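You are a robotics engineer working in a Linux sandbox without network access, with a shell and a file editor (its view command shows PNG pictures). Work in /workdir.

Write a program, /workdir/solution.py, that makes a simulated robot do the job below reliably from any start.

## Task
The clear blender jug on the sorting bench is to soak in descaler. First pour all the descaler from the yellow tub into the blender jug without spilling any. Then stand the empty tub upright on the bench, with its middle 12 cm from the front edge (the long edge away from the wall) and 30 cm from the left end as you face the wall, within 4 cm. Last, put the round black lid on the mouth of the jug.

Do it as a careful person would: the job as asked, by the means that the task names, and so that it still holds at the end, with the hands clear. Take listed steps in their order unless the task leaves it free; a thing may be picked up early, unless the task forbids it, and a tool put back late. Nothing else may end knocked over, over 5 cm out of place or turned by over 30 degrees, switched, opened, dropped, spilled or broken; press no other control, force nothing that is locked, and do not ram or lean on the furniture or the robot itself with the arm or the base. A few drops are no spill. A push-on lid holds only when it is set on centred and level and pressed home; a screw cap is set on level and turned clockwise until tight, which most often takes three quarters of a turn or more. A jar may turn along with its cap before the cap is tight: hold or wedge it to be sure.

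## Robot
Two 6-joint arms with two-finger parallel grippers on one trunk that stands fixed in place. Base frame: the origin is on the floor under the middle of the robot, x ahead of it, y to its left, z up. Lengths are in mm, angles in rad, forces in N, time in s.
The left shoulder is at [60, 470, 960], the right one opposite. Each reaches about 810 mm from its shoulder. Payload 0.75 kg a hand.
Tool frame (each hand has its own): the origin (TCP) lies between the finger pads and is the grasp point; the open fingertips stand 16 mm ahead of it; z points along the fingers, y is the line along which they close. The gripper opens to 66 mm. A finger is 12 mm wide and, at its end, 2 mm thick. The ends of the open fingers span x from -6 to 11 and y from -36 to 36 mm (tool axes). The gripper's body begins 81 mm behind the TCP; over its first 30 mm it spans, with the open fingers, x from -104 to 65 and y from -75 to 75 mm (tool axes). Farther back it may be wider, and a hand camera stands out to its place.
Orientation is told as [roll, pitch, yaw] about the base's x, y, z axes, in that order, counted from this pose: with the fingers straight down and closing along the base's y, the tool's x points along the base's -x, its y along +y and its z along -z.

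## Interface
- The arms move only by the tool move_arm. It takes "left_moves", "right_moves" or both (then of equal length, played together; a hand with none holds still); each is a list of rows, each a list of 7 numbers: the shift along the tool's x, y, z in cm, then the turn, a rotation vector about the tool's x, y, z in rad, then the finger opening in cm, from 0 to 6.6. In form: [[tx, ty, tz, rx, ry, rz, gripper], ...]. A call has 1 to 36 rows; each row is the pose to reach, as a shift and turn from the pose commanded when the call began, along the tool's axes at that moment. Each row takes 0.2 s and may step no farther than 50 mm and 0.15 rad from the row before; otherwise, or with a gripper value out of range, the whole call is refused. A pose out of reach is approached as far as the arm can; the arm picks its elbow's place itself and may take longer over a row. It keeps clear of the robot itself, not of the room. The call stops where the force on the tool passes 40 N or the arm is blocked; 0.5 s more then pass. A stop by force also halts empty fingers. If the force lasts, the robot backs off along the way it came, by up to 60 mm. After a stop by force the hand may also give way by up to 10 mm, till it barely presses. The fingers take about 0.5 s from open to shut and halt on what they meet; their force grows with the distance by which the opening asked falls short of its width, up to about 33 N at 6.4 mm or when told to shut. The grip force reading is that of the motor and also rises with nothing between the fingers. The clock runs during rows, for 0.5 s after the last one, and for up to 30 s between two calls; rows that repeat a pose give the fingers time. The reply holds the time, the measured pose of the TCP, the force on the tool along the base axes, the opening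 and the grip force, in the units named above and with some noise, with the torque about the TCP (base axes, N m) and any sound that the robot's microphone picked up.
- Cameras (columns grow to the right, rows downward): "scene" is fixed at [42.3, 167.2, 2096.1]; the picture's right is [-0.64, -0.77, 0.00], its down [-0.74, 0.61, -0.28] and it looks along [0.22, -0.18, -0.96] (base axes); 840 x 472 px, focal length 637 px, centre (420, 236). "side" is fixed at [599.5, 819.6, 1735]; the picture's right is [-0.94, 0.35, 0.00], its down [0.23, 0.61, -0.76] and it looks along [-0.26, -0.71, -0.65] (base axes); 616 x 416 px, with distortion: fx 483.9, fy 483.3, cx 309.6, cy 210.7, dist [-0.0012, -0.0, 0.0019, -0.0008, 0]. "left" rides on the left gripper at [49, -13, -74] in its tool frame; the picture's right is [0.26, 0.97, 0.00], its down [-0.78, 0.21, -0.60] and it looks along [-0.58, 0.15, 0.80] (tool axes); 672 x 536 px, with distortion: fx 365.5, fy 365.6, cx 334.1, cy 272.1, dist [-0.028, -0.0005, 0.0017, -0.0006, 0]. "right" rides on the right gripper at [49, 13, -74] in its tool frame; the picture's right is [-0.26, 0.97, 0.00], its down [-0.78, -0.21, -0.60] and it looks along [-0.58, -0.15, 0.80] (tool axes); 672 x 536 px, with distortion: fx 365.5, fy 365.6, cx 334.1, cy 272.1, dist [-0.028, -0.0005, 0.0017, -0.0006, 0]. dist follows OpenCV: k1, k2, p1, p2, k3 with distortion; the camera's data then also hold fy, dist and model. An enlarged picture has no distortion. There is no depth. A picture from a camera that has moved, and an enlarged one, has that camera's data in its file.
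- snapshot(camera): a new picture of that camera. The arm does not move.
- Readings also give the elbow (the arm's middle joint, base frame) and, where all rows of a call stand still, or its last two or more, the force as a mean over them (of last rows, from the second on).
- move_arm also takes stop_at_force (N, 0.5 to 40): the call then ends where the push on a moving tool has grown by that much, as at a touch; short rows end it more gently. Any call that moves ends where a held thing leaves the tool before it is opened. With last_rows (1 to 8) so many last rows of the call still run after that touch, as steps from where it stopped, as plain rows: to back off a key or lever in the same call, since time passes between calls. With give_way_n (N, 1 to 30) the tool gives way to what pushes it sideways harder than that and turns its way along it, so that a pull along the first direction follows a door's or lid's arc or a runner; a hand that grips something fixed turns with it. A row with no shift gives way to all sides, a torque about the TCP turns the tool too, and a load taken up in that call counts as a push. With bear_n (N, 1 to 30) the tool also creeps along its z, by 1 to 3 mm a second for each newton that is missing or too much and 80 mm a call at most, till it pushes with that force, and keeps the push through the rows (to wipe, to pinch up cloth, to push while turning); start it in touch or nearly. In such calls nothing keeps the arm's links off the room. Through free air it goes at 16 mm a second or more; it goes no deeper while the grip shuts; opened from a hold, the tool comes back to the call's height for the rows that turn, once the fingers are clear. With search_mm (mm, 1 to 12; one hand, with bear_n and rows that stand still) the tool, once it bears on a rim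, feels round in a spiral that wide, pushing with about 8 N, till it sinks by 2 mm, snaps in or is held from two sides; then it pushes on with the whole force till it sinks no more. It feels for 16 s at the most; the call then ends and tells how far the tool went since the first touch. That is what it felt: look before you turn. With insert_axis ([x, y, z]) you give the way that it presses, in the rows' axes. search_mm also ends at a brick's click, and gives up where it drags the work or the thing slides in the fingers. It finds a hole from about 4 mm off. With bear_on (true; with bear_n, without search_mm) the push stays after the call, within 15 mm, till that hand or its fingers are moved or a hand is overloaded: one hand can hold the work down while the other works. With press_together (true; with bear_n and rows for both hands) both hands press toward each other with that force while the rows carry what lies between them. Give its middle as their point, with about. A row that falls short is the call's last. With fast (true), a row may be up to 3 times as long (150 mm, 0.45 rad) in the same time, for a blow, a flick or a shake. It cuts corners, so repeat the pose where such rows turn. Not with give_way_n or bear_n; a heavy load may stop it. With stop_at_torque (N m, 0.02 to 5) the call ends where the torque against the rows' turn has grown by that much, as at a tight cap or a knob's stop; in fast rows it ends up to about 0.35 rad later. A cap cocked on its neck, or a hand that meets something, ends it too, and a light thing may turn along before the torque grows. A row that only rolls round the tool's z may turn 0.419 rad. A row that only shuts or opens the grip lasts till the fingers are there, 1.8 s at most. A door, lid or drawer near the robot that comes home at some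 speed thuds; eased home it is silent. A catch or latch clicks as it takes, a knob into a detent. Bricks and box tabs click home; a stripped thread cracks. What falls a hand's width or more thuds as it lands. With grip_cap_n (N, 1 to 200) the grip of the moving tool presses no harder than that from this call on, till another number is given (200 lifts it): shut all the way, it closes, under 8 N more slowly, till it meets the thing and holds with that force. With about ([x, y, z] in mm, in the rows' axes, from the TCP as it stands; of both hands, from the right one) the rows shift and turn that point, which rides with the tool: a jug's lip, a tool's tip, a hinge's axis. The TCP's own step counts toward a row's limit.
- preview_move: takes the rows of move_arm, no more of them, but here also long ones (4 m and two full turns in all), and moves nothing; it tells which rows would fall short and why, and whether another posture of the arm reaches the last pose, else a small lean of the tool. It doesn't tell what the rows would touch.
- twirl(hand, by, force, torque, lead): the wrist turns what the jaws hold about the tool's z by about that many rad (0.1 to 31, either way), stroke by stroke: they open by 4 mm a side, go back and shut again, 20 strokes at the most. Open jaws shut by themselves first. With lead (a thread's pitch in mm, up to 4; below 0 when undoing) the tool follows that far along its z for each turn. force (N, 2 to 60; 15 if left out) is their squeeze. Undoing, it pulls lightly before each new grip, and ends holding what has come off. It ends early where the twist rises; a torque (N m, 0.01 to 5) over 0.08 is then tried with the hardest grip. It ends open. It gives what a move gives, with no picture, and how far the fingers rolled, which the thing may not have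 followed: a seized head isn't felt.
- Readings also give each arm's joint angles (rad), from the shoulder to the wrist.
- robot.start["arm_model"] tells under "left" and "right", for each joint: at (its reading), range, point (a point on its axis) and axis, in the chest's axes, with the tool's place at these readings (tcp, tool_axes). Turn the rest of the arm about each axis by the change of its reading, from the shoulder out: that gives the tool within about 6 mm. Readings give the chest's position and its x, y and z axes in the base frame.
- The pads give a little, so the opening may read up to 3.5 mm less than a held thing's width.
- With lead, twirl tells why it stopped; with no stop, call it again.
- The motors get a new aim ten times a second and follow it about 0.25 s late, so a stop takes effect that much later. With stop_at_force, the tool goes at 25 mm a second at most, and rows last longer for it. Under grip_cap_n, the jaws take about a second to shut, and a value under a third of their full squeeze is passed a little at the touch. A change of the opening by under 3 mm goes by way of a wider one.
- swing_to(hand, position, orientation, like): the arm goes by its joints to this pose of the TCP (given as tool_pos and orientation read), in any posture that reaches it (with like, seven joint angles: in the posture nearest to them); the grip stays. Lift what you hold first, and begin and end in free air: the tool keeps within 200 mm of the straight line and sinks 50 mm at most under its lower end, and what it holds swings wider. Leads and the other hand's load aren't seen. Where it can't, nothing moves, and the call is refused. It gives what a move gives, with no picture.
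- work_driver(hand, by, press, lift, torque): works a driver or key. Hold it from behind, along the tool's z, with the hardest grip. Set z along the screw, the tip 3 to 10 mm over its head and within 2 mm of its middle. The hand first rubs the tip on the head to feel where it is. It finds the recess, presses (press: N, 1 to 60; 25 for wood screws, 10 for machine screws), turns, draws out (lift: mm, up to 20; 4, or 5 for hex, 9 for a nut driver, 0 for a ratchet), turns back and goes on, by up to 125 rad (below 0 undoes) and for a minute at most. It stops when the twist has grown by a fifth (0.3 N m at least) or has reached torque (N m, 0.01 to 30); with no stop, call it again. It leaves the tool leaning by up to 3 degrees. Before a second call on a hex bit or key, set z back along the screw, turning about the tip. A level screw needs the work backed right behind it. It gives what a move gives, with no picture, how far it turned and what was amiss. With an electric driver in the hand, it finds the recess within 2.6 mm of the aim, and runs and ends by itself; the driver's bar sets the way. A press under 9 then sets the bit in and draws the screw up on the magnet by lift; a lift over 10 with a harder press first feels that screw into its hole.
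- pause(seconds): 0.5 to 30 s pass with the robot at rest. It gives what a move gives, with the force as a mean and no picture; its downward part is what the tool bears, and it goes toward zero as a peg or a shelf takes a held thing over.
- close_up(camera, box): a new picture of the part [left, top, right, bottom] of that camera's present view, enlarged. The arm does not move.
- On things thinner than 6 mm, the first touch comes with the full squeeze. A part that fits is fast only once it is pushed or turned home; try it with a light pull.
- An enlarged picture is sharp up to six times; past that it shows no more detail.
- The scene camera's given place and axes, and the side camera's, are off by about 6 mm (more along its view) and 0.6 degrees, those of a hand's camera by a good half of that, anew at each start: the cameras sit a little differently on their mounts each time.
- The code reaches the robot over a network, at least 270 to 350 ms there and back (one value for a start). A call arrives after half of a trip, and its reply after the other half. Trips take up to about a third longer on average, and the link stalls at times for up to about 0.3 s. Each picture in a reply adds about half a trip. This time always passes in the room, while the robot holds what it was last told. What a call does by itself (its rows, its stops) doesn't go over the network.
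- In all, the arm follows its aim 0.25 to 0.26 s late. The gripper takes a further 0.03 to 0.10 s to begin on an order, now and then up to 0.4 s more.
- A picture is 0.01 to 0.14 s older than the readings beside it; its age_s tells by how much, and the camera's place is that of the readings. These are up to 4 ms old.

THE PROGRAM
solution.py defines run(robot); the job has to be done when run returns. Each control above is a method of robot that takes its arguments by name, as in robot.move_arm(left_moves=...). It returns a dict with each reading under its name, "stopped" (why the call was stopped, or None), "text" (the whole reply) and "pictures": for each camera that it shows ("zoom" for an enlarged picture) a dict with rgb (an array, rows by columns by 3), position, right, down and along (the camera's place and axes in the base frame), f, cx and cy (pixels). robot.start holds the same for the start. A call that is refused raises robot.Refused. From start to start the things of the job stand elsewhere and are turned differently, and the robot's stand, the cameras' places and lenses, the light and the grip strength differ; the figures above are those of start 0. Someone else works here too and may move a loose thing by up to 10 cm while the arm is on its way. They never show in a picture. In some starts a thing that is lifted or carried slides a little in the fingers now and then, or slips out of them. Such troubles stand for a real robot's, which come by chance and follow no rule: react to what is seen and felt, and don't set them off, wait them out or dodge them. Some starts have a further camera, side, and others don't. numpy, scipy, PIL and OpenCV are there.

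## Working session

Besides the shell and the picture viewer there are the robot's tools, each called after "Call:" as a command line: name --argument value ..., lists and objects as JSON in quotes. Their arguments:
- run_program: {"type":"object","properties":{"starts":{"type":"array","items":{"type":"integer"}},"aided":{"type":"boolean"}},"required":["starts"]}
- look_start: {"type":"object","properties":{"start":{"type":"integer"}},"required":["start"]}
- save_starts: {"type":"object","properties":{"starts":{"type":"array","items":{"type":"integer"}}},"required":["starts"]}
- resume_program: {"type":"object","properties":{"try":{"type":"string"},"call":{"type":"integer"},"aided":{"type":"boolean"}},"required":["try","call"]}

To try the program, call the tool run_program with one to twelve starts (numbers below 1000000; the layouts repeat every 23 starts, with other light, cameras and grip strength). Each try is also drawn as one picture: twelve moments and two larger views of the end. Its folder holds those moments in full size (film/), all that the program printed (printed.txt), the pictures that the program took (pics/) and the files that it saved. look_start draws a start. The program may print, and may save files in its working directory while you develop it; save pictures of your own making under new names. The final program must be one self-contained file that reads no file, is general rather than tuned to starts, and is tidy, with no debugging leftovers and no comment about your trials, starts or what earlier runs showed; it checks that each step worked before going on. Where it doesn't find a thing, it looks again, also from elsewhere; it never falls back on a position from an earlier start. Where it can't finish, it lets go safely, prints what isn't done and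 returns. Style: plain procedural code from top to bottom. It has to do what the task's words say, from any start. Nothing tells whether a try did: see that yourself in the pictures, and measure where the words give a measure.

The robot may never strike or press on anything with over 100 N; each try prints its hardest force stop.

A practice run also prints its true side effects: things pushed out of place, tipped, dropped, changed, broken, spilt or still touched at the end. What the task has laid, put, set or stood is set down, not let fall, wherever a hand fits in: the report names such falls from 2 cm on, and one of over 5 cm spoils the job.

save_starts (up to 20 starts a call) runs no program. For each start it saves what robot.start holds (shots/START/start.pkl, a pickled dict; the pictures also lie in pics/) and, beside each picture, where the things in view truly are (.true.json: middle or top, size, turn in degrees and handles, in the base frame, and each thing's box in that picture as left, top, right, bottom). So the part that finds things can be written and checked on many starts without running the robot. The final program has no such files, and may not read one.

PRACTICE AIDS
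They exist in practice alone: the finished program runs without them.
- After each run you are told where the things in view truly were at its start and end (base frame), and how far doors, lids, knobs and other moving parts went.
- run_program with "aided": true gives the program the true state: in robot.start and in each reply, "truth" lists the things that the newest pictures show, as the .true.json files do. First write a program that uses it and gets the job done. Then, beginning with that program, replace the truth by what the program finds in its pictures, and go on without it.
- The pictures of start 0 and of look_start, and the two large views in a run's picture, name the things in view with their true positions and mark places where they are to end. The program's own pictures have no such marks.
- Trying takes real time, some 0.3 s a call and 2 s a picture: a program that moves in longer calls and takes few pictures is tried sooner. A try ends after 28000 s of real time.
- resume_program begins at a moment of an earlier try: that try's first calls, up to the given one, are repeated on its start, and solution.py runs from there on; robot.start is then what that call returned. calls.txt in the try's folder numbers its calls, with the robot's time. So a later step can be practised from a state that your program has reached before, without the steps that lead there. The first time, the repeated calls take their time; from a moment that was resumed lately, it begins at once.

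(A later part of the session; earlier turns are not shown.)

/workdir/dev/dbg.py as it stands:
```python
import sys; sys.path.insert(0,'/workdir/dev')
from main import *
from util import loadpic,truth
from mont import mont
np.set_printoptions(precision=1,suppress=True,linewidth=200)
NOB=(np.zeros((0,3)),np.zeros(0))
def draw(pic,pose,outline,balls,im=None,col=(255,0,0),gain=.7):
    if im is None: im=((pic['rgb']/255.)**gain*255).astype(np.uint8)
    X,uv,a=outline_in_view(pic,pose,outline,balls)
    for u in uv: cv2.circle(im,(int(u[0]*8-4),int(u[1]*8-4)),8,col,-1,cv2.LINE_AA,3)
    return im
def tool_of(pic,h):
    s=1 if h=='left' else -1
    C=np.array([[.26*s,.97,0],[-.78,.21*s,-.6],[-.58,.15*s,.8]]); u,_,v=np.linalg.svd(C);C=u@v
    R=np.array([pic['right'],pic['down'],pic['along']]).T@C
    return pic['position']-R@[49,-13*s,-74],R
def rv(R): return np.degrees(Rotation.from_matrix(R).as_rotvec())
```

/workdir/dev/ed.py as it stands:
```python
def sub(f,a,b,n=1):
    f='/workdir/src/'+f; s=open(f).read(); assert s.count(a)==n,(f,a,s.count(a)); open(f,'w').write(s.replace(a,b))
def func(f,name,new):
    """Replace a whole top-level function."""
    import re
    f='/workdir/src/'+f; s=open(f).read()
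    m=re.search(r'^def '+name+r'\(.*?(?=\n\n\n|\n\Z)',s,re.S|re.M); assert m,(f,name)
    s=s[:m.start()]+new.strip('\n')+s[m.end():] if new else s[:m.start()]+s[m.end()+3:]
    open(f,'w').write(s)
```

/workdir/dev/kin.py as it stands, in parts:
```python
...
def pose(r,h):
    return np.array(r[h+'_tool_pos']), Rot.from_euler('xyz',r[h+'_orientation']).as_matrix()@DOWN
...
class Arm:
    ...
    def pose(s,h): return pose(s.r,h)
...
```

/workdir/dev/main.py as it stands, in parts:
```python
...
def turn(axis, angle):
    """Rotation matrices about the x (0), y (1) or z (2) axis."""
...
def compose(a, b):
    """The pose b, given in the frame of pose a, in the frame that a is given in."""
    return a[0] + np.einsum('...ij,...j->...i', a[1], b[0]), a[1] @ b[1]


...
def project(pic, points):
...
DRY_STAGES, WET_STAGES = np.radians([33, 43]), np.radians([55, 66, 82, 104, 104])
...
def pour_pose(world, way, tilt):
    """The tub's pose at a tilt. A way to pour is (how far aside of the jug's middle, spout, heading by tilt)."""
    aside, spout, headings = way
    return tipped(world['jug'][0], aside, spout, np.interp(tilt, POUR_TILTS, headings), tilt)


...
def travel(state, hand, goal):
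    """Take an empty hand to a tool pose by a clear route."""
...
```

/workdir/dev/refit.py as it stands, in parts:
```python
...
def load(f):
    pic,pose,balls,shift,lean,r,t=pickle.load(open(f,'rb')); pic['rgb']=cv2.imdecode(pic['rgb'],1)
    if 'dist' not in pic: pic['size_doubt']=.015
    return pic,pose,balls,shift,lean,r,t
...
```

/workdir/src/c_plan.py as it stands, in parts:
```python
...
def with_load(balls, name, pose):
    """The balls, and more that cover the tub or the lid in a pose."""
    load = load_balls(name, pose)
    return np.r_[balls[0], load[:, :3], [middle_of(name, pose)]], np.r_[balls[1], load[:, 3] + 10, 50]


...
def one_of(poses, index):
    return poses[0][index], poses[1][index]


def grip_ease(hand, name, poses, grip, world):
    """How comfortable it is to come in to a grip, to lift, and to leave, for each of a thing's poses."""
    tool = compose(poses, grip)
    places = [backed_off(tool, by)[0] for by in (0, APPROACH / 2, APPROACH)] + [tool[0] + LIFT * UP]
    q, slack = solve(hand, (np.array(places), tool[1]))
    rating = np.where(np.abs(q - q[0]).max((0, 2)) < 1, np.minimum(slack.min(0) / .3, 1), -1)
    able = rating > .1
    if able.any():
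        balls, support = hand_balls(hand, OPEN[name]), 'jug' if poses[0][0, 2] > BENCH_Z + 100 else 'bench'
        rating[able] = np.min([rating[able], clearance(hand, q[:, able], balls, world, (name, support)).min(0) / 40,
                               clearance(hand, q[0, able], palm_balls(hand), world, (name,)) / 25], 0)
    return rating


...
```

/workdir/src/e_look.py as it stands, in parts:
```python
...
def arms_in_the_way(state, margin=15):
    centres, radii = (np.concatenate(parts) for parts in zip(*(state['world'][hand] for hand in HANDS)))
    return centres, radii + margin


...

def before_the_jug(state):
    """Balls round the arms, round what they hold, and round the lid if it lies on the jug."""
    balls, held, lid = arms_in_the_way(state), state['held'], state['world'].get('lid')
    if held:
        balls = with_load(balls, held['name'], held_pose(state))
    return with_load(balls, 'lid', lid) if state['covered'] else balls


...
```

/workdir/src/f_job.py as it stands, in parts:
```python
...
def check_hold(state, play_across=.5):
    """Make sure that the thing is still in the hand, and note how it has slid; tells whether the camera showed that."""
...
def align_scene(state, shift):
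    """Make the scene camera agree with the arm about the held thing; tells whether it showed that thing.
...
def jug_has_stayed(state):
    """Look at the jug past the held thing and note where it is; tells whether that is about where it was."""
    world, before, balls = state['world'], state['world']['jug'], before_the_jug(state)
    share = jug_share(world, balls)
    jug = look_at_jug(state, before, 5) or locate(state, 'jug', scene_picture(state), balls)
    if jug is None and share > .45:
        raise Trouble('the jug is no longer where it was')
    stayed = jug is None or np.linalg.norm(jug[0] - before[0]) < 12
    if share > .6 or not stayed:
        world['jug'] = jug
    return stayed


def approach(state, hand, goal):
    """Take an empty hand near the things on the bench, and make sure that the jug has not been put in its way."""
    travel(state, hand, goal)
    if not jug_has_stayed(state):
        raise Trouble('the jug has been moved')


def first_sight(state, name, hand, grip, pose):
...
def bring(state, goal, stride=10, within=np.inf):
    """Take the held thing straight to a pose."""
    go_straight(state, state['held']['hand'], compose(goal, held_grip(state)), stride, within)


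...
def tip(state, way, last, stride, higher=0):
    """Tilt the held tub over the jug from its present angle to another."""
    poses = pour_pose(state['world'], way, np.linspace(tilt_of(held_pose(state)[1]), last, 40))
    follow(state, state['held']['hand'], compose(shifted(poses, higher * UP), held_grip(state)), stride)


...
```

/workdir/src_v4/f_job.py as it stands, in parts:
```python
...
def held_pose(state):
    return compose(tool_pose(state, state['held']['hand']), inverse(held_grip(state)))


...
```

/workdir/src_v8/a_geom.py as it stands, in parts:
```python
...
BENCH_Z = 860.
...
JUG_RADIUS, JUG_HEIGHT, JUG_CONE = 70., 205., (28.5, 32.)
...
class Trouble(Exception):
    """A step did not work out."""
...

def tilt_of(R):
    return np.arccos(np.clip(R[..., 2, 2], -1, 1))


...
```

```bash
cd /workdir/dev; cat harness.py; echo -----; cat t4.py; echo ----; cat util.py; ls /workdir/runs/045_start120; sed -n 85,135p /workdir/runs/045_start120/calls.txt | cut -c1-200; python3 t43.py
```

```text
"""Runs main.run with a log of what it believes, beside the truth where the run is aided. The truth is never used."""
import sys,time,os,pickle; sys.path.insert(0,'/workdir/dev')
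import numpy as np, cv2, main as M
from PIL import Image
from scipy.spatial.transform import Rotation
np.set_printoptions(precision=1,suppress=True,linewidth=220)
NAMES={'flat cell tub':'tub','blender jug':'jug','blender lid':'lid'}
LOG=open('log.txt','w'); T={}; N=[0,0]; S=[None]; AIM=[None]; WAY=[None]
def log(*a): print(*a,file=LOG,flush=True)
def rv(R): return np.degrees(Rotation.from_matrix(R).as_rotvec())
class Spy:
    def __init__(s,r): s.r=r; s.start=r.start; s.Refused=r.Refused; s.note(r.start)
    def note(s,rep):
        for t in rep.get('truth') or []:
            if t['name'] in NAMES: T[NAMES[t['name']]]=(N[0],t)
    def __getattr__(s,k):
        def f(**kw):
            N[0]+=1; rep=getattr(s.r,k)(**kw); s.note(rep)
            if k=='move_arm':
                h=[x for x in kw if 'moves' in x][0][:-6]; rows=np.array(kw[h+'_moves'])
                log(f'   #{N[0]} {h} n{len(rows)} t{rep["time_s"]}',np.array(rep[h+'_tool_pos']),'miss',np.array(rep[h+'_tool_pos'])-AIM[0][0][-1],'%.1f'%np.linalg.norm(rv(M.tool_pose({'reading':rep},h)[1]@AIM[0][1][-1].T)),'F',np.array(rep[h+'_wrist_force']),'w',rep[h+'_gripper_width'],rep[h+'_finger_force'],rep['stopped'] or '',*[v for k2,v in rep.items() if 'sound' in k2 or 'hear' in k2])
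            return rep
        return f
def true(name):
    if name not in T or T[name][0]<N[0]-1: return ''
    t=T[name][1]; c=np.array(t['centre'])
    if name=='jug': a=np.radians(t['yaw']); c=c-25*np.array([np.cos(a),np.sin(a),0])
    return f"TRUE {c} yaw {t['yaw']} tilt {t['tilt']}"
def centre(name,pose): return pose[0]+pose[1][:,2]*{'tub':40,'lid':19.5}.get(name,103)
def wrap(name,after=None,before=None):
    f=getattr(M,name)
    def g(*a,**k):
        if before: before(*a,**k)
        r=f(*a,**k)
        if after: after(r,*a,**k)
        return r
    setattr(M,name,g)
def on_fit(r,pic,pose,outline,step,balls,shift,lean):
    name=outline.__name__[:-8] or 'fingers'; N[1]+=1
    X,_=M.outline_in_view(pic,r[0],outline,balls); uv=M.project(pic,M.place(r[0],X))
    im=((pic['rgb']/255.)**.75*255).astype(np.uint8)
    for u in uv[::2]: cv2.circle(im,(int(u[0]*8-4),int(u[1]*8-4)),10,(255,0,0),-1,cv2.LINE_AA,3)
    Image.fromarray(im).save(f'fit{N[0]:03d}_{name}.jpg',quality=85)
    if not os.path.exists(f'fit{N[0]:03d}_{name}.pkl'): pickle.dump((dict(pic,rgb=cv2.imencode('.png',pic['rgb'])[1]),pose,balls,shift,lean,r,true({'cone':'jug','rim':'jug'}.get(name,name))),open(f'fit{N[0]:03d}_{name}.pkl','wb'))
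    log(f' fit #{N[0]} {name} {"hand" if "dist" in pic else "scene"} q {r[1]:.2f} n {len(X)} d',centre(name,r[0])-centre(name,pose),rv(r[0][1]@pose[1].T),'at',centre(name,r[0]),'tilt %.1f'%np.degrees(M.tilt_of(r[0][1])),true({'cone':'jug','rim':'jug'}.get(name,name)))
def on_held(tag):
    def f(r,state,*a,**k):
        if state['held']:
            n=state['held']['name']; p=M.held_pose(state)
            log(f'{tag} {r}: held {n}',centre(n,p),'tilt %.1f'%np.degrees(M.tilt_of(p[1])),true(n),'bias',rv(state['bias'][state['held']['hand']]),'shift',state['world']['eye']-state['scene']['position'])
    return f
def on_choose(r,name,uses,world,failed):
    log('choose',name,len(uses),None if r is None else (round(float(r[0]),2),r[1],r[2][0],'lean %.0f'%np.degrees(np.pi-M.tilt_of(r[2][1])),'up' if r[2][1][2,0]>0 else 'dn',r[4][0]))
def on_survey(r,state,names):
    for n in M.THINGS: log('survey',n,state['world'][n][0],'yaw %.0f'%rv(state['world'][n][1])[2],true(n))
wrap('play',before=lambda st,h,p: AIM.__setitem__(0,p)); wrap('fit',on_fit); wrap('choose',on_choose); wrap('survey',on_survey)
for n in ('check_hold','align_scene'): wrap(n,on_held(n))
for n in ('pick_up','travel','empty_tub','seat_lid','carry','put_down','lower','let_go','aim_tub','aim_lid','tip','go_home','clear_away','jug_has_stayed','pour_descaler','stand_tub','cover_jug'):
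    wrap(n,before=lambda *a,n=n,**k: log(f'== {n} #{N[0]}'))
wrap('lower',lambda r,state,*a: (S[0].snapshot(camera='scene') if 'truth' in S[0].start else 0,on_held('lowered')(r,state)))
wrap('sight',lambda r,state,hand,name,*a: log('sight',name,r and centre(name,r),true(name),'bias',rv(state['bias'][hand])))
def on_tip(r,state,way,*a,**k):
    if 'truth' not in S[0].start: return
    S[0].snapshot(camera='scene')
    if 'jug' not in T or not true('tub'): return
    p=M.held_pose(state); j=T['jug'][1]; a=np.radians(j['yaw']); jug=np.array(j['centre'])-25*np.array([np.cos(a),np.sin(a),0]); jug[2]=1065
    lip=np.r_[np.sign([np.cos(way[1]),np.sin(way[1])])*(M.TUB_HALF-3),40]; h=np.interp(M.tilt_of(p[1]),M.POUR_TILTS,way[2])
    log('lip tilt %.0f true %s'%(np.degrees(M.tilt_of(p[1])),T['tub'][1]['tilt']),(np.array(T['tub'][1]['centre'])+p[1]@lip-jug)@M.turn(2,h))
wrap('tip',on_tip)
def on_liquid(r,pic,tub,balls): log('liquid',r); Image.fromarray(pic['rgb']).save(f'liq{N[0]:03d}.jpg')
wrap('shows_liquid',on_liquid)
wrap('best_pour',lambda r,hand,grip,world,*a: (WAY.__setitem__(0,r[1]),log('pour rating %.2f'%r[0],r[1] and (r[1][0],np.degrees(r[1][1]).round(),np.degrees(r[1][2])))) if sys._getframe(2).f_code.co_name=='aim_tub' else 0)
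def run(robot):
    t=time.time(); S[0]=Spy(robot); M.print=lambda *a: (print(*a),log('PRINT',*a))
    M.run(S[0]); print('real %.0f s, calls %d'%(time.time()-t,N[0]))
-----
from dbg import *
import plan,time
def wd(s):
    W=plan.world(truth(s)); w={k:on_bench(W[k][0],W[k][1]) for k in('bench','scale','tub','jug','lid')}
    if s%23==3: w['scale']=compose(w['bench'],(np.array([-137,-170,0.]),np.eye(3)))
    for h in HANDS: w[h]=arm_balls(h,HOME,hand_balls(h,66))
    w['eye']=np.array(loadpic(f'/workdir/shots/{s}/pics/000_scene.png')['position'])
    return w
def show(p):
    if p is None: return 'None'
    rt,h,g,a,b=p
    return f"{rt:.2f} {h} {g[0]} lean {np.degrees(np.pi-tilt_of(g[1])):.0f} {'up' if g[1][2,0]>0 else 'dn'} -> {b[0]}"
if __name__=='__main__':
  for s in range(23):
    w=wd(s);t=time.time();u=pouring_uses(w);p=choose('tub',u,w,[])
    print(s,'tub',len(u),show(p),round(time.time()-t,1))
    if p is None or p[0]<.55: print('      detour',show(choose('tub',detour_uses('tub',u,w),w,[])),round(time.time()-t,1))
    w['tub']=compose(w['bench'],(TUB_SPOT,np.eye(3)));t=time.time()
    eye=loadpic(f'/workdir/shots/{s}/pics/000_scene.png')['position']
    u=covering_uses(w);p=choose('lid',u,w,[])
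    print(s,'lid',len(u),show(p),round(time.time()-t,1))
    if p is None or p[0]<.55: print('      detour',show(choose('lid',detour_uses('lid',u,w),w,[])),round(time.time()-t,1))
----
import json,pickle,numpy as np,cv2
from PIL import Image
def loadpic(path):
    c=json.load(open(path.replace('.png','.json')))
    for k in ('position','right','down','along','dist'):
        if k in c: c[k]=np.array(c[k],float)
    c['rgb']=np.array(Image.open(path).convert('RGB'))
    return c
def truth(s):
    return {x['name']:x for x in json.load(open(f'/workdir/shots/{s%23}/pics/000_scene.true.json'))['things']}
def proj(c,p):
    d=np.asarray(p,float)-c['position']; z=d@c['along']
    x=(d@c['right'])/z; y=(d@c['down'])/z
    if 'dist' in c:
        k1,k2,p1,p2,k3=c['dist']; r2=x*x+y*y; g=1+k1*r2+k2*r2*r2+k3*r2**3
        x,y=x*g+2*p1*x*y+p2*(r2+2*x*x),y*g+p1*(r2+2*y*y)+2*p2*x*y
    return np.stack([c['cx']+c['f']*x,c['cy']+c.get('fy',c['f'])*y],-1)
def back(c,uv,z):
    uv=np.asarray(uv,float)
    d=c['along']+np.multiply.outer((uv[...,0]-c['cx'])/c['f'],c['right'])+np.multiply.outer((uv[...,1]-c['cy'])/c.get('fy',c['f']),c['down'])
    return c['position']+d*((z-c['position'][2])/d[...,2])[...,None]
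def ortho(c,z,x0,x1,y0,y1,res):
    xs=np.arange(x1,x0,-res); ys=np.arange(y1,y0,-res)
    X,Y=np.meshgrid(xs,ys,indexing='ij')
    uv=proj(c,np.stack([X,Y,np.full_like(X,z)],-1)).astype(np.float32)
    return cv2.remap(c['rgb'],uv[...,0]-.5,uv[...,1]-.5,cv2.INTER_CUBIC)
def poly(img,uv,col=(255,0,0),closed=True,s=1):
    cv2.polylines(img,[np.round((np.asarray(uv)*s-.5)*16).astype(np.int32)],closed,col,1,cv2.LINE_AA,4)
def circ(c,r,n=72):
    a=np.linspace(0,2*np.pi,n,endpoint=False)
    return np.asarray(c,float)+r*np.stack([np.cos(a),np.sin(a),0*a],-1)
def rect(c,a,b,yaw):
    u=np.array([np.cos(yaw),np.sin(yaw),0]);v=np.array([-np.sin(yaw),np.cos(yaw),0])
    return np.array([np.asarray(c,float)+sa*a/2*u+sb*b/2*v for sa,sb in((1,1),(1,-1),(-1,-1),(-1,1))])
calls.txt
film
film.png
pics
printed.txt
solution.py
85 279.0 s move_arm
86 285.7 s move_arm
87 286.1 s snapshot
88 287.2 s close_up
89 288.1 s close_up
90 291.1 s move_arm
91 295.4 s move_arm
92 295.7 s snapshot
93 296.5 s close_up
94 297.3 s close_up
95 299.4 s move_arm
96 302.3 s move_arm
97 302.7 s snapshot
98 303.5 s close_up
99 304.3 s close_up
100 306.3 s move_arm
101 311.6 s move_arm
102 311.9 s snapshot
103 312.8 s close_up
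104 318.4 s move_arm
105 318.8 s snapshot
106 319.6 s close_up
107 326.9 s move_arm
108 327.2 s snapshot
109 328.0 s close_up
110 333.7 s move_arm
111 339.1 s move_arm
112 344.0 s pause
113 344.4 s snapshot
114 345.1 s close_up
115 347.0 s move_arm
116 352.6 s move_arm
117 358.4 s move_arm
118 358.8 s snapshot
119 359.5 s close_up
120 361.3 s move_arm
121 371.8 s move_arm
122 376.9 s move_arm
123 377.2 s snapshot
124 378.0 s close_up
125 379.9 s move_arm
126 381.0 s move_arm
127 382.0 s move_arm
128 383.1 s move_arm
129 384.2 s move_arm
130 385.2 s move_arm
131 386.3 s move_arm
132 387.4 s move_arm
133 388.4 s move_arm
134 389.5 s move_arm
135 390.6 s move_arm
jug [331.4  13.9 860. ]
drop rel jug [-65.2  86.2   0. ]
drop rel jug [-77.8  66.8   0. ]
drop rel jug [-79.3  94.8   0. ]
drop rel jug [-81.9  28.3   0. ]
121 q 0.85 tilt 41 spout -69 heading -43
    lip [ -5.6 -28.   99.6] ahead/aside [ 14.8 -24.4  99.6]
    foot [-44.6   7.9  39.7] ahead/aside [-38.2 -24.4  39.7]
    other lip [-108.4  -91.   128.7] ahead/aside [ -18.1 -140.4  128.7]
    other foot [-147.4  -55.1   68.7] ahead/aside [ -71.1 -140.4   68.7]
126 q 0.87 tilt 53 spout -69 heading -43
    lip [ -3.2 -33.   86.3] ahead/aside [ 20.  -26.5  86.3]
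    foot [-50.3  10.3  38.2] ahead/aside [-44.  -26.5  38.2]
    other lip [-101.2 -100.5  121.3] ahead/aside [  -6.3 -142.5  121.3]
    other foot [-148.2  -57.1   73.3] ahead/aside [ -70.3 -142.5   73.3]
130 q 0.88 tilt 64 spout -68 heading -43
    lip [ -4.7 -28.4  65.5] ahead/aside [ 15.9 -24.   65.5]
    foot [-57.5  20.5  30.7] ahead/aside [-56.1 -24.   30.7]
    other lip [-97.6 -99.6 106.5] ahead/aside [  -3.9 -139.4  106.5]
    other foot [-150.4  -50.6   71.7] ahead/aside [ -75.9 -139.4   71.7]
```

```bash
cd /workdir/dev; python3 - <<'E'
from ed import *
func('e_look.py','before_the_jug','''
def before_the_jug(state):
    """Balls round the arms and what they hold."""
    balls = arms_in_the_way(state)
    return with_load(balls, state['held']['name'], held_pose(state)) if state['held'] else balls
''')
func('f_job.py','approach','''
def approach(state, hand, goal):
    """Take an empty hand near the things on the bench, and make sure that the open jug has not been put in its way."""
    travel(state, hand, goal)
    if not on_top(state['world']['lid']) and not jug_has_stayed(state):
        raise Trouble('the jug has been moved')
''')
sub('a_geom.py','''def tilt_of(R):''','''def on_top(pose):
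    """Whether a thing in this pose lies on the jug rather than on the bench."""
    return pose[0][2] > BENCH_Z + JUG_HEIGHT / 2


def tilt_of(R):''')
sub('c_plan.py',"'jug' if poses[0][0, 2] > BENCH_Z + 100 else 'bench'","'jug' if on_top(one_of(poses, 0)) else 'bench'")
sub('f_job.py','"""Look at the jug past the held thing and note','"""Look at the jug past the arms and note')
E
cd ..; python3 dev/build.py
cat > dev/dump.py <<'E'
import sys,pickle; sys.path.insert(0,'/workdir/dev')
import harness as H, main as M
class Stop(Exception): pass
def stop(state,way):
    pickle.dump(({k:v for k,v in state.items() if k!='robot'},way,H.N[0]),open('state.pkl','wb')); print('dumped at',H.N[0],way); raise Stop
M.empty_tub=stop
def run(robot):
    try: H.run(robot)
    except Stop: pass
E
cat > solution.py <<'E'
import sys; sys.path.insert(0,'/workdir/dev')
from dump import run
E
cat runs/045_start120/printed.txt
```

```text
cone_outline unused {'eye'}
Trouble: the left arm stopped: stopped in row 8 (left hand): the force on the tool passed its limit at 40 N (the readings are from after the stop); the commanded pose is now the measured one.
```

Call:
run_program --starts '[120]' --aided true

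```text
start 120: the program ran to its end; ended at 206 s after 94 calls; force stops 0; side effects: cell bin tipped; cell bin is still touched; picture: runs/046_start120/film.png
truly, at the start (base frame, mm): flat cell tub middle [315.0, -145.0, 900.0], turned -86.0 degrees; blender jug middle [353.0, 59.0, 963.0], turned -64.0 degrees; sorting bench top [480.0, -220.0, 860.0], turned -90.0 degrees; blender lid middle [589.0, -127.0, 879.0], turned 148.0 degrees; scrap scale tare button middle [293.0, -450.0, 924.0], slid to -0.0 (shut 0.0, open 2.0); scrap scale middle [397.0, -390.0, 990.0], turned -90.0 degrees
truly, at the end (base frame, mm): flat cell tub middle [279.0, 50.0, 1175.0], turned -18.0 degrees; blender jug middle [353.0, 59.0, 963.0], turned -64.0 degrees; sorting bench top [480.0, -220.0, 860.0], turned -90.0 degrees; blender lid middle [589.0, -127.0, 879.0], turned 148.0 degrees; scrap scale tare button middle [293.0, -450.0, 924.0], slid to -0.0 (shut 0.0, open 2.0); scrap scale middle [397.0, -390.0, 990.0], turned -90.0 degrees
truly, parts that move: scrap scale tare button slides from 0 (shut) to 2 (open) mm: -0 at the start, -0 to -0 on the way, -0 at the end
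dumped at 94 (0, np.float64(-1.9547687622336491), array([0.9, 0.9, 1. , 1.2, 1.4, 1.6, 1.6]))
```

```bash
cd /workdir; cat solution.py | head -5; ls runs | tail -3; grep -v '^ fit\|^   #' runs/046_start120/log.txt | cut -c1-220; cat runs/046_start120/printed.txt
```

```text
import sys; sys.path.insert(0,'/workdir/dev')
from dump import run
045_start122
045_start123
046_start120
== pour_descaler #0
== go_home #0
survey tub [ 333.6 -140.7  860. ] yaw 94 TRUE [ 315. -145.  900.] yaw -86.0 tilt 0
survey bench [ 496. -214.  860.] yaw 0 
survey jug [359.6  85.6 860. ] yaw 39 TRUE [342.   81.5 963. ] yaw -64.0 tilt 0
survey lid [ 608.8 -122.5  860. ] yaw -0 TRUE [ 589. -127.  879.] yaw 148.0 tilt 0
survey scale [ 418. -388.  860.] yaw 0 
choose tub 58 (0.52, 'right', array([ 63.6, -16. ,  68. ]), 'lean 49', 'dn', array([ 252.6,  116.8, 1126. ]))
choose tub 8 (0.85, 'right', array([63.6,  0. , 68. ]), 'lean 35', 'dn', array([ 336., -154.,  890.]))
== pick_up #4
== travel #4
== jug_has_stayed #6
sight tub [ 321.4 -149.9  898.7] TRUE [ 315. -145.  900.] yaw -86.0 tilt 0 bias [-1.2 -1.5  2.6]
== travel #9
== jug_has_stayed #11
sight tub [ 321.8 -150.   900.5] TRUE [ 315. -145.  900.] yaw -86.0 tilt 0 bias [-1.1 -1.   2.2]
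sight tub [ 320.7 -150.3  900.2] TRUE [ 315. -145.  900.] yaw -86.0 tilt 0 bias [-1.2 -1.   2.1]
sight tub [ 320.2 -150.   900.7] TRUE [ 315. -145.  900.] yaw -86.0 tilt 0 bias [-1.2 -1.1  2.1]
check_hold True: held tub [ 320.  -150.9  900.2] tilt 0.2 TRUE [ 315. -146.  900.] yaw -86.0 tilt 0 bias [-1.2 -1.1  2.1] shift [-12.2  -9.4   0. ]
check_hold True: held tub [ 317.2 -151.4  922.7] tilt 0.6 TRUE [ 314. -146.  924.] yaw -87.0 tilt 1 bias [-1.2 -1.1  2.1] shift [-12.2  -9.4   0. ]
align_scene True: held tub [ 317.2 -151.4  922.7] tilt 0.6 TRUE [ 314. -146.  924.] yaw -87.0 tilt 1 bias [-1.2 -1.1  2.1] shift [-14.8  -8.8   0. ]
== put_down #24
== carry #24
check_hold True: held tub [ 320.1 -162.5  928.2] tilt 0.3 TRUE [ 316. -157.  931.] yaw -60.0 tilt 1 bias [-1.2 -1.1  2.1] shift [-14.8  -8.8   0. ]
align_scene True: held tub [ 320.1 -162.5  928.2] tilt 0.3 TRUE [ 316. -157.  931.] yaw -60.0 tilt 1 bias [-1.2 -1.1  2.1] shift [-15.3  -8.2   0. ]
== lower #29
lowered True: held tub [ 326.2 -161.3  896.6] tilt 1.4 TRUE [ 321. -157.  900.] yaw -60.0 tilt 0 bias [-1.2 -1.1  2.1] shift [-15.3  -8.2   0. ]
== let_go #43
== go_home #46
== travel #46
survey tub [ 324.4 -160.5  860. ] yaw 120 TRUE [ 321. -157.  900.] yaw -60.0 tilt 0
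survey bench [ 480.7 -222.2  860. ] yaw 0 
survey jug [344.3  77.4 860. ] yaw 39 TRUE [342.   81.5 963. ] yaw -64.0 tilt 0
survey lid [ 593.5 -130.7  860. ] yaw -0 TRUE [ 589. -127.  879.] yaw 148.0 tilt 0
survey scale [ 402.7 -396.2  860. ] yaw 0 
choose tub 62 (0.81, 'left', array([-8. , 48.6, 68. ]), 'lean 55', 'up', array([ 247.7,   48.3, 1126. ]))
== pick_up #52
== travel #52
== jug_has_stayed #55
sight tub [ 322.5 -163.9  904. ] TRUE [ 321. -157.  900.] yaw -60.0 tilt 0 bias [-2.4 -2.1 -4.7]
== travel #58
== jug_has_stayed #60
sight tub [ 309.8 -167.3  899.9] TRUE [ 321. -157.  900.] yaw -60.0 tilt 0 bias [-0.1 -1.3 -6.6]
sight tub [ 309.6 -167.1  898.8] TRUE [ 321. -157.  900.] yaw -60.0 tilt 0 bias [-0.1 -1.3 -6.8]
sight tub [ 309.  -167.1  898.6] TRUE [ 321. -157.  900.] yaw -60.0 tilt 0 bias [-0.2 -1.2 -6.8]
check_hold True: held tub [ 309.4 -166.9  899.2] tilt 0.2 TRUE [ 321. -156.  900.] yaw -60.0 tilt 0 bias [-0.2 -1.2 -6.8] shift [-17.3 -11.3   0. ]
check_hold True: held tub [ 310.7 -167.1  930.4] tilt 0.6 TRUE [ 322. -158.  931.] yaw -60.0 tilt 0 bias [-0.2 -1.2 -6.8] shift [-17.3 -11.3   0. ]
align_scene True: held tub [ 310.7 -167.1  930.4] tilt 0.6 TRUE [ 322. -158.  932.] yaw -60.0 tilt 1 bias [-0.2 -1.2 -6.8] shift [-30.1 -12.9   0. ]
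== aim_tub #74
pour rating 0.87 (0, np.float64(-112.0), array([50., 50., 60., 70., 80., 90., 90.]))
== carry #74
check_hold True: held tub [ 220.9   81.  1164.5] tilt 14.9 TRUE [ 220.   88. 1156.] yaw -22.0 tilt 14 bias [-0.2 -1.2 -6.8] shift [-30.1 -12.9   0. ]
align_scene True: held tub [ 220.9   81.  1164.5] tilt 14.9 TRUE [ 220.   88. 1156.] yaw -22.0 tilt 14 bias [-0.2 -1.2 -6.8] shift [-13.3  -9.5   0. ]
== jug_has_stayed #79
== tip #81
lip tilt 32 true 31 [  9.1  -4.7 101.1]
check_hold True: held tub [ 273.3   44.2 1171.9] tilt 31.9 TRUE [ 272.   50. 1168.] yaw -22.0 tilt 31 bias [-0.2 -1.2 -6.8] shift [-13.3  -9.5   0. ]
align_scene True: held tub [ 273.3   44.2 1171.9] tilt 31.9 TRUE [ 272.   50. 1168.] yaw -22.0 tilt 31 bias [-0.2 -1.2 -6.8] shift [-14.2  -8.5   0. ]
== jug_has_stayed #85
== tip #87
lip tilt 43 true 43 [17.3 -1.2 93.4]
check_hold True: held tub [ 279.4   46.4 1177.7] tilt 43.2 TRUE [ 278.   52. 1175.] yaw -17.0 tilt 43 bias [-0.2 -1.2 -6.8] shift [-14.2  -8.5   0. ]
align_scene True: held tub [ 279.4   46.4 1177.7] tilt 43.2 TRUE [ 278.   52. 1175.] yaw -17.0 tilt 43 bias [-0.2 -1.2 -6.8] shift [-13.9  -8.4   0. ]
== jug_has_stayed #91
dumped at 94 (0, np.float64(-1.9547687622336491), array([0.9, 0.9, 1. , 1.2, 1.4, 1.6, 1.6]))
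```

```bash
cd /workdir; cat > dev/exp_pour2.py <<'E'
import sys,pickle,glob,json; sys.path.insert(0,'/workdir/dev')
import numpy as np, harness as H, main as M
from PIL import Image
def run(robot):
    q=open('/workdir/dev/queue.txt').read().splitlines(); open('/workdir/dev/queue.txt','w').write('\n'.join(q[1:]))
    c=dict(run='046_start120',ahead=[-20,5,17,18,-2,-6,-6],over=[130,112,92,72,55,39,35],add=0,side=0,up=0,stride=4,stages=[55,66,82,100],pics=0); c.update(eval(q[0])); print(q[0])
    state,way,n=pickle.load(open(f"/workdir/runs/{c['run']}/state.pkl",'rb'))
    spy=H.Spy(robot); H.N[0]=n; state['robot']=spy; H.S[0]=spy
    D=[0,30,45,60,75,90,105]; A=c.get('A',D)
    def tipped(foot,aside,spout,heading,tilt):
        d=np.degrees(tilt)
        lip=np.r_[np.sign([np.cos(spout),np.sin(spout)])*(M.TUB_HALF-3),M.TUB_HEIGHT]
        a=np.interp(d,A,c['ahead'])+c['add']; o=np.interp(d,A,c['over'])+c['up']
        R=M.turn(2,heading)@M.turn(1,tilt)@M.turn(2,-spout)
        off=np.stack(np.broadcast_arrays(a,aside,M.JUG_HEIGHT+o),-1)
        return M.compose((foot,M.turn(2,heading)),(off,np.eye(3)))[0]-R@lip,R
    M.tipped=tipped
    way=(c['side'],*way[1:])
    M.bring(state,M.pour_pose(state['world'],way,M.DRY_STAGES[-1]),6,within=3)
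    for k,s in enumerate(c['stages']):
        M.tip(state,way,np.radians(s),c['stride'])
        if c['pics'] and 'side' in robot.start.get('pictures',{'side':0}) or c['pics']:
            side=pickle.load(open(f"/workdir/shots/{int(c['run'][9:])%23}/start.pkl",'rb'))['pictures']['side']
            u=M.project(side,state['world']['jug'][0]+220*M.UP); hh=np.array([92,62.])
            Image.fromarray(spy.close_up(camera='side',box=np.r_[u-hh,u+hh].tolist())['pictures']['zoom']['rgb']).save(f'side{k}.png')
        if s<100:
            M.check_hold(state); M.align_scene(state,8)
            if np.linalg.norm(M.held_pose(state)[0]-M.pour_pose(state['world'],way,np.radians(s))[0])>8: M.bring(state,M.pour_pose(state['world'],way,np.radians(s)),4,within=6)
    spy.pause(seconds=2)
    H.LOG.flush()
    for l in open('log.txt'):
        if l.startswith('lip'): print(l.strip())
E
cat > solution.py <<'E'
import sys; sys.path.insert(0,'/workdir/dev')
from exp_pour2 import run
E
cat > dev/queue.txt <<'E'
dict(side=-22,add=-6,up=8)
dict(side=-22,add=12,up=8)
dict(side=-22,add=-6,up=8,stages=[66,82,100])
E
ls runs/046_start120/pics | head -5; tail -3 runs/046_start120/calls.txt
```

```text
000_left.json
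000_left.png
000_right.json
000_right.png
000_scene.json
92 202.4 s close_up
93 204.3 s move_arm
94 205.8 s move_arm
```

Call:
resume_program --try "046_start120" --call 94 --aided true

```text
start 120: the program ran to its end; ended at 247 s after 16 calls; force stops 0; side effects: cell bin tipped; cell bin is still touched; picture: runs/047_start120/film.png
truly, at the start (base frame, mm): flat cell tub middle [315.0, -145.0, 900.0], turned -86.0 degrees; blender jug middle [353.0, 59.0, 963.0], turned -64.0 degrees; sorting bench top [480.0, -220.0, 860.0], turned -90.0 degrees; blender lid middle [589.0, -127.0, 879.0], turned 148.0 degrees; scrap scale tare button middle [293.0, -450.0, 924.0], slid to -0.0 (shut 0.0, open 2.0); scrap scale middle [397.0, -390.0, 990.0], turned -90.0 degrees
truly, at the end (base frame, mm): flat cell tub middle [329.0, 45.0, 1176.0], turned -1.0 degrees; blender jug middle [353.0, 59.0, 963.0], turned -64.0 degrees; sorting bench top [480.0, -220.0, 860.0], turned -90.0 degrees; blender lid middle [589.0, -127.0, 879.0], turned 148.0 degrees; scrap scale tare button middle [293.0, -450.0, 924.0], slid to -0.0 (shut 0.0, open 2.0); scrap scale middle [397.0, -390.0, 990.0], turned -90.0 degrees; breaker board main switch middle [646.0, -105.0, 1235.0], turned to 44.0 degrees (shut 0.0, open 44.0); breaker board desk switch middle [646.0, -155.0, 1235.0], turned to 44.0 degrees (shut 0.0, open 44.0); breaker board till switch middle [646.0, -355.0, 1235.0], turned to 44.0 degrees (shut 0.0, open 44.0); breaker board test switch middle [646.0, -305.0, 1235.0], turned to 44.0 degrees (shut 0.0, open 44.0); ball bearing middle [557.0, 114.0, 864.0], turned -6.0 degrees; breaker board video switch middle [646.0, -205.0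, 1235.0], turned to 44.0 degrees (shut 0.0, open 44.0); breaker board motors switch middle [646.0, -255.0, 1235.0], turned to 44.0 degrees (shut 0.0, open 44.0); workshop light wall switch middle [714.0, -550.0, 1245.0], turned to 44.0 degrees (shut 0.0, open 44.0)
truly, parts that move: scrap scale tare button slides from 0 (shut) to 2 (open) mm: -0 at the start, -0 to -0 on the way, -0 at the end; breaker board till switch turns from 0 (shut) to 44 (open) degrees: 44 at the start, 44 to 44 on the way, 44 at the end; breaker board test switch turns from 0 (shut) to 44 (open) degrees: 44 at the start, 44 to 44 on the way, 44 at the end; workshop light wall switch turns from 0 (shut) to 44 (open) degrees: 44 at the start, 44 to 44 on the way, 44 at the end; breaker board video switch turns from 0 (shut) to 44 (open) degrees: 44 at the start, 44 to 44 on the way, 44 at the end; breaker board motors switch turns from 0 (shut) to 44 (open) degrees: 44 at the start, 44 to 44 on the way, 44 at the end; breaker board main switch turns from 0 (shut) to 44 (open) degrees: 44 at the start, 44 to 44 on the way, 44 at the end; breaker board desk switch turns from 0 (shut) to 44 (open) degrees: 44 at the start, 44 to 44 on the way, 44 at the end
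dict(side=-22,add=-6,up=8)
lip tilt 54 true 53 [ 14.7 -26.   80.1]
lip tilt 66 true 65 [  9.6 -26.4  73.6]
lip tilt 82 true 80 [ -6.3 -26.9  51.3]
lip tilt 100 true 97 [ -9.4 -27.7  38.3]
```

```bash
cd /workdir; cat dev/queue.txt
```

```text
dict(side=-22,add=12,up=8)
dict(side=-22,add=-6,up=8,stages=[66,82,100])
```

Call:
resume_program --try "046_start120" --call 94 --aided true

```text
start 120: the program ran to its end; ended at 248 s after 17 calls; force stops 0; side effects: cell bin tipped; cell bin is still touched; picture: runs/048_start120/film.png
truly, at the start (base frame, mm): flat cell tub middle [315.0, -145.0, 900.0], turned -86.0 degrees; blender jug middle [353.0, 59.0, 963.0], turned -64.0 degrees; sorting bench top [480.0, -220.0, 860.0], turned -90.0 degrees; blender lid middle [589.0, -127.0, 879.0], turned 148.0 degrees; scrap scale tare button middle [293.0, -450.0, 924.0], slid to -0.0 (shut 0.0, open 2.0); scrap scale middle [397.0, -390.0, 990.0], turned -90.0 degrees
truly, at the end (base frame, mm): flat cell tub middle [331.0, 63.0, 1178.0], turned 0.0 degrees; blender jug middle [353.0, 59.0, 963.0], turned -64.0 degrees; sorting bench top [480.0, -220.0, 860.0], turned -90.0 degrees; blender lid middle [589.0, -127.0, 879.0], turned 148.0 degrees; scrap scale tare button middle [293.0, -450.0, 924.0], slid to -0.0 (shut 0.0, open 2.0); scrap scale middle [397.0, -390.0, 990.0], turned -90.0 degrees; breaker board main switch middle [646.0, -105.0, 1235.0], turned to 44.0 degrees (shut 0.0, open 44.0); breaker board till switch middle [646.0, -355.0, 1235.0], turned to 44.0 degrees (shut 0.0, open 44.0); breaker board desk switch middle [646.0, -155.0, 1235.0], turned to 44.0 degrees (shut 0.0, open 44.0); breaker board test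 switch middle [646.0, -305.0, 1235.0], turned to 44.0 degrees (shut 0.0, open 44.0); ball bearing middle [557.0, 114.0, 864.0], turned -6.0 degrees; breaker board motors switch middle [646.0, -255.0, 1235.0], turned to 44.0 degrees (shut 0.0, open 44.0); breaker board video switch middle [646.0, -205.0, 1235.0], turned to 44.0 degrees (shut 0.0, open 44.0); workshop light wall switch middle [714.0, -550.0, 1245.0], turned to 44.0 degrees (shut 0.0, open 44.0)
truly, parts that move: scrap scale tare button slides from 0 (shut) to 2 (open) mm: -0 at the start, -0 to -0 on the way, -0 at the end; breaker board till switch turns from 0 (shut) to 44 (open) degrees: 44 at the start, 44 to 44 on the way, 44 at the end; breaker board test switch turns from 0 (shut) to 44 (open) degrees: 44 at the start, 44 to 44 on the way, 44 at the end; breaker board motors switch turns from 0 (shut) to 44 (open) degrees: 44 at the start, 44 to 44 on the way, 44 at the end; workshop light wall switch turns from 0 (shut) to 44 (open) degrees: 44 at the start, 44 to 44 on the way, 44 at the end; breaker board desk switch turns from 0 (shut) to 44 (open) degrees: 44 at the start, 44 to 44 on the way, 44 at the end; breaker board video switch turns from 0 (shut) to 44 (open) degrees: 44 at the start, 44 to 44 on the way, 44 at the end; breaker board main switch turns from 0 (shut) to 44 (open) degrees: 44 at the start, 44 to 44 on the way, 44 at the end
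dict(side=-22,add=12,up=8)
lip tilt 54 true 53 [ 30.4 -27.2  78.9]
lip tilt 66 true 64 [ 28.6 -26.2  73.1]
lip tilt 82 true 80 [ 12.1 -25.6  51.1]
lip tilt 100 true 97 [  7.8 -29.4  40.4]
```

```bash
cd /workdir; cat > dev/queue.txt <<'E'
dict(side=-22,add=20,up=8)
dict(side=-22,add=-13,up=8)
dict(side=-22,add=-13,up=8,stages=[66,82,100])
E
```

```text
(no output)
```

Call:
resume_program --try "046_start120" --call 94 --aided true

```text
start 120: the program ran to its end; ended at 251 s after 18 calls; force stops 0; side effects: cell bin tipped; cell bin is still touched; picture: runs/049_start120/film.png
truly, at the start (base frame, mm): flat cell tub middle [315.0, -145.0, 900.0], turned -86.0 degrees; blender jug middle [353.0, 59.0, 963.0], turned -64.0 degrees; sorting bench top [480.0, -220.0, 860.0], turned -90.0 degrees; blender lid middle [589.0, -127.0, 879.0], turned 148.0 degrees; scrap scale tare button middle [293.0, -450.0, 924.0], slid to -0.0 (shut 0.0, open 2.0); scrap scale middle [397.0, -390.0, 990.0], turned -90.0 degrees
truly, at the end (base frame, mm): flat cell tub middle [333.0, 73.0, 1178.0], turned -1.0 degrees; blender jug middle [353.0, 59.0, 963.0], turned -64.0 degrees; sorting bench top [480.0, -220.0, 860.0], turned -90.0 degrees; blender lid middle [589.0, -127.0, 879.0], turned 148.0 degrees; scrap scale tare button middle [293.0, -450.0, 924.0], slid to -0.0 (shut 0.0, open 2.0); scrap scale middle [397.0, -390.0, 990.0], turned -90.0 degrees; breaker board main switch middle [646.0, -105.0, 1235.0], turned to 44.0 degrees (shut 0.0, open 44.0); breaker board till switch middle [646.0, -355.0, 1235.0], turned to 44.0 degrees (shut 0.0, open 44.0); breaker board desk switch middle [646.0, -155.0, 1235.0], turned to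 44.0 degrees (shut 0.0, open 44.0); breaker board test switch middle [646.0, -305.0, 1235.0], turned to 44.0 degrees (shut 0.0, open 44.0); ball bearing middle [557.0, 114.0, 864.0], turned -6.0 degrees; breaker board motors switch middle [646.0, -255.0, 1235.0], turned to 44.0 degrees (shut 0.0, open 44.0); breaker board video switch middle [646.0, -205.0, 1235.0], turned to 44.0 degrees (shut 0.0, open 44.0); workshop light wall switch middle [714.0, -550.0, 1245.0], turned to 44.0 degrees (shut 0.0, open 44.0)
truly, parts that move: scrap scale tare button slides from 0 (shut) to 2 (open) mm: -0 at the start, -0 to -0 on the way, -0 at the end; breaker board till switch turns from 0 (shut) to 44 (open) degrees: 44 at the start, 44 to 44 on the way, 44 at the end; breaker board test switch turns from 0 (shut) to 44 (open) degrees: 44 at the start, 44 to 44 on the way, 44 at the end; breaker board motors switch turns from 0 (shut) to 44 (open) degrees: 44 at the start, 44 to 44 on the way, 44 at the end; workshop light wall switch turns from 0 (shut) to 44 (open) degrees: 44 at the start, 44 to 44 on the way, 44 at the end; breaker board desk switch turns from 0 (shut) to 44 (open) degrees: 44 at the start, 44 to 44 on the way, 44 at the end; breaker board video switch turns from 0 (shut) to 44 (open) degrees: 44 at the start, 44 to 44 on the way, 44 at the end; breaker board main switch turns from 0 (shut) to 44 (open) degrees: 44 at the start, 44 to 44 on the way, 44 at the end
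dict(side=-22,add=20,up=8)
lip tilt 55 true 54 [ 38.8 -25.3  82.3]
lip tilt 66 true 65 [ 37.4 -26.6  73.2]
lip tilt 82 true 78 [ 18.5 -27.2  50.4]
lip tilt 100 true 98 [ 18.8 -30.8  41.4]
```

Call:
resume_program --try "046_start120" --call 94 --aided true

```text
start 120: the program ran to its end; ended at 247 s after 16 calls; force stops 0; side effects: cell bin tipped; cell bin is still touched; picture: runs/050_start120/film.png
truly, at the start (base frame, mm): flat cell tub middle [315.0, -145.0, 900.0], turned -86.0 degrees; blender jug middle [353.0, 59.0, 963.0], turned -64.0 degrees; sorting bench top [480.0, -220.0, 860.0], turned -90.0 degrees; blender lid middle [589.0, -127.0, 879.0], turned 148.0 degrees; scrap scale tare button middle [293.0, -450.0, 924.0], slid to -0.0 (shut 0.0, open 2.0); scrap scale middle [397.0, -390.0, 990.0], turned -90.0 degrees
truly, at the end (base frame, mm): flat cell tub middle [330.0, 39.0, 1175.0], turned -1.0 degrees; blender jug middle [353.0, 59.0, 963.0], turned -64.0 degrees; sorting bench top [480.0, -220.0, 860.0], turned -90.0 degrees; blender lid middle [589.0, -127.0, 879.0], turned 148.0 degrees; scrap scale tare button middle [293.0, -450.0, 924.0], slid to -0.0 (shut 0.0, open 2.0); scrap scale middle [397.0, -390.0, 990.0], turned -90.0 degrees; breaker board main switch middle [646.0, -105.0, 1235.0], turned to 44.0 degrees (shut 0.0, open 44.0); breaker board desk switch middle [646.0, -155.0, 1235.0], turned to 44.0 degrees (shut 0.0, open 44.0); breaker board till switch middle [646.0, -355.0, 1235.0], turned to 44.0 degrees (shut 0.0, open 44.0); breaker board test switch middle [646.0, -305.0, 1235.0], turned to 44.0 degrees (shut 0.0, open 44.0); breaker board video switch middle [646.0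, -205.0, 1235.0], turned to 44.0 degrees (shut 0.0, open 44.0); ball bearing middle [557.0, 114.0, 864.0], turned -6.0 degrees; breaker board motors switch middle [646.0, -255.0, 1235.0], turned to 44.0 degrees (shut 0.0, open 44.0); workshop light wall switch middle [714.0, -550.0, 1245.0], turned to 44.0 degrees (shut 0.0, open 44.0)
truly, parts that move: scrap scale tare button slides from 0 (shut) to 2 (open) mm: -0 at the start, -0 to -0 on the way, -0 at the end; breaker board till switch turns from 0 (shut) to 44 (open) degrees: 44 at the start, 44 to 44 on the way, 44 at the end; breaker board test switch turns from 0 (shut) to 44 (open) degrees: 44 at the start, 44 to 44 on the way, 44 at the end; workshop light wall switch turns from 0 (shut) to 44 (open) degrees: 44 at the start, 44 to 44 on the way, 44 at the end; breaker board video switch turns from 0 (shut) to 44 (open) degrees: 44 at the start, 44 to 44 on the way, 44 at the end; breaker board motors switch turns from 0 (shut) to 44 (open) degrees: 44 at the start, 44 to 44 on the way, 44 at the end; breaker board main switch turns from 0 (shut) to 44 (open) degrees: 44 at the start, 44 to 44 on the way, 44 at the end; breaker board desk switch turns from 0 (shut) to 44 (open) degrees: 44 at the start, 44 to 44 on the way, 44 at the end
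dict(side=-22,add=-13,up=8)
lip tilt 54 true 54 [  5.9 -26.   79.9]
lip tilt 66 true 65 [  3.5 -25.6  72.5]
lip tilt 82 true 80 [-13.3 -27.   53.5]
lip tilt 100 true 97 [-15.6 -27.5  37.1]
```

Call:
resume_program --try "046_start120" --call 94 --aided true

```text
start 120: the program ran to its end; ended at 245 s after 14 calls; force stops 0; side effects: cell bin tipped; cell bin is still touched; picture: runs/051_start120/film.png
truly, at the start (base frame, mm): flat cell tub middle [315.0, -145.0, 900.0], turned -86.0 degrees; blender jug middle [353.0, 59.0, 963.0], turned -64.0 degrees; sorting bench top [480.0, -220.0, 860.0], turned -90.0 degrees; blender lid middle [589.0, -127.0, 879.0], turned 148.0 degrees; scrap scale tare button middle [293.0, -450.0, 924.0], slid to -0.0 (shut 0.0, open 2.0); scrap scale middle [397.0, -390.0, 990.0], turned -90.0 degrees
truly, at the end (base frame, mm): flat cell tub middle [330.0, 38.0, 1175.0], turned -1.0 degrees; blender jug middle [353.0, 59.0, 963.0], turned -64.0 degrees; sorting bench top [480.0, -220.0, 860.0], turned -90.0 degrees; blender lid middle [589.0, -127.0, 879.0], turned 148.0 degrees; scrap scale tare button middle [293.0, -450.0, 924.0], slid to -0.0 (shut 0.0, open 2.0); scrap scale middle [397.0, -390.0, 990.0], turned -90.0 degrees; breaker board main switch middle [646.0, -105.0, 1235.0], turned to 44.0 degrees (shut 0.0, open 44.0); breaker board desk switch middle [646.0, -155.0, 1235.0], turned to 44.0 degrees (shut 0.0, open 44.0); breaker board till switch middle [646.0, -355.0, 1235.0], turned to 44.0 degrees (shut 0.0, open 44.0); breaker board test switch middle [646.0, -305.0, 1235.0], turned to 44.0 degrees (shut 0.0, open 44.0); breaker board video switch middle [646.0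, -205.0, 1235.0], turned to 44.0 degrees (shut 0.0, open 44.0); ball bearing middle [557.0, 114.0, 864.0], turned -6.0 degrees; breaker board motors switch middle [646.0, -255.0, 1235.0], turned to 44.0 degrees (shut 0.0, open 44.0); workshop light wall switch middle [714.0, -550.0, 1245.0], turned to 44.0 degrees (shut 0.0, open 44.0)
truly, parts that move: scrap scale tare button slides from 0 (shut) to 2 (open) mm: -0 at the start, -0 to -0 on the way, -0 at the end; breaker board till switch turns from 0 (shut) to 44 (open) degrees: 44 at the start, 44 to 44 on the way, 44 at the end; breaker board video switch turns from 0 (shut) to 44 (open) degrees: 44 at the start, 44 to 44 on the way, 44 at the end; breaker board test switch turns from 0 (shut) to 44 (open) degrees: 44 at the start, 44 to 44 on the way, 44 at the end; breaker board motors switch turns from 0 (shut) to 44 (open) degrees: 44 at the start, 44 to 44 on the way, 44 at the end; workshop light wall switch turns from 0 (shut) to 44 (open) degrees: 44 at the start, 44 to 44 on the way, 44 at the end; breaker board main switch turns from 0 (shut) to 44 (open) degrees: 44 at the start, 44 to 44 on the way, 44 at the end; breaker board desk switch turns from 0 (shut) to 44 (open) degrees: 44 at the start, 44 to 44 on the way, 44 at the end
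dict(side=-22,add=-13,up=8,stages=[66,82,100])
lip tilt 66 true 64 [  4.5 -26.3  71.8]
lip tilt 82 true 80 [-11.9 -27.6  52.6]
lip tilt 100 true 97 [-16.8 -27.7  38.1]
```

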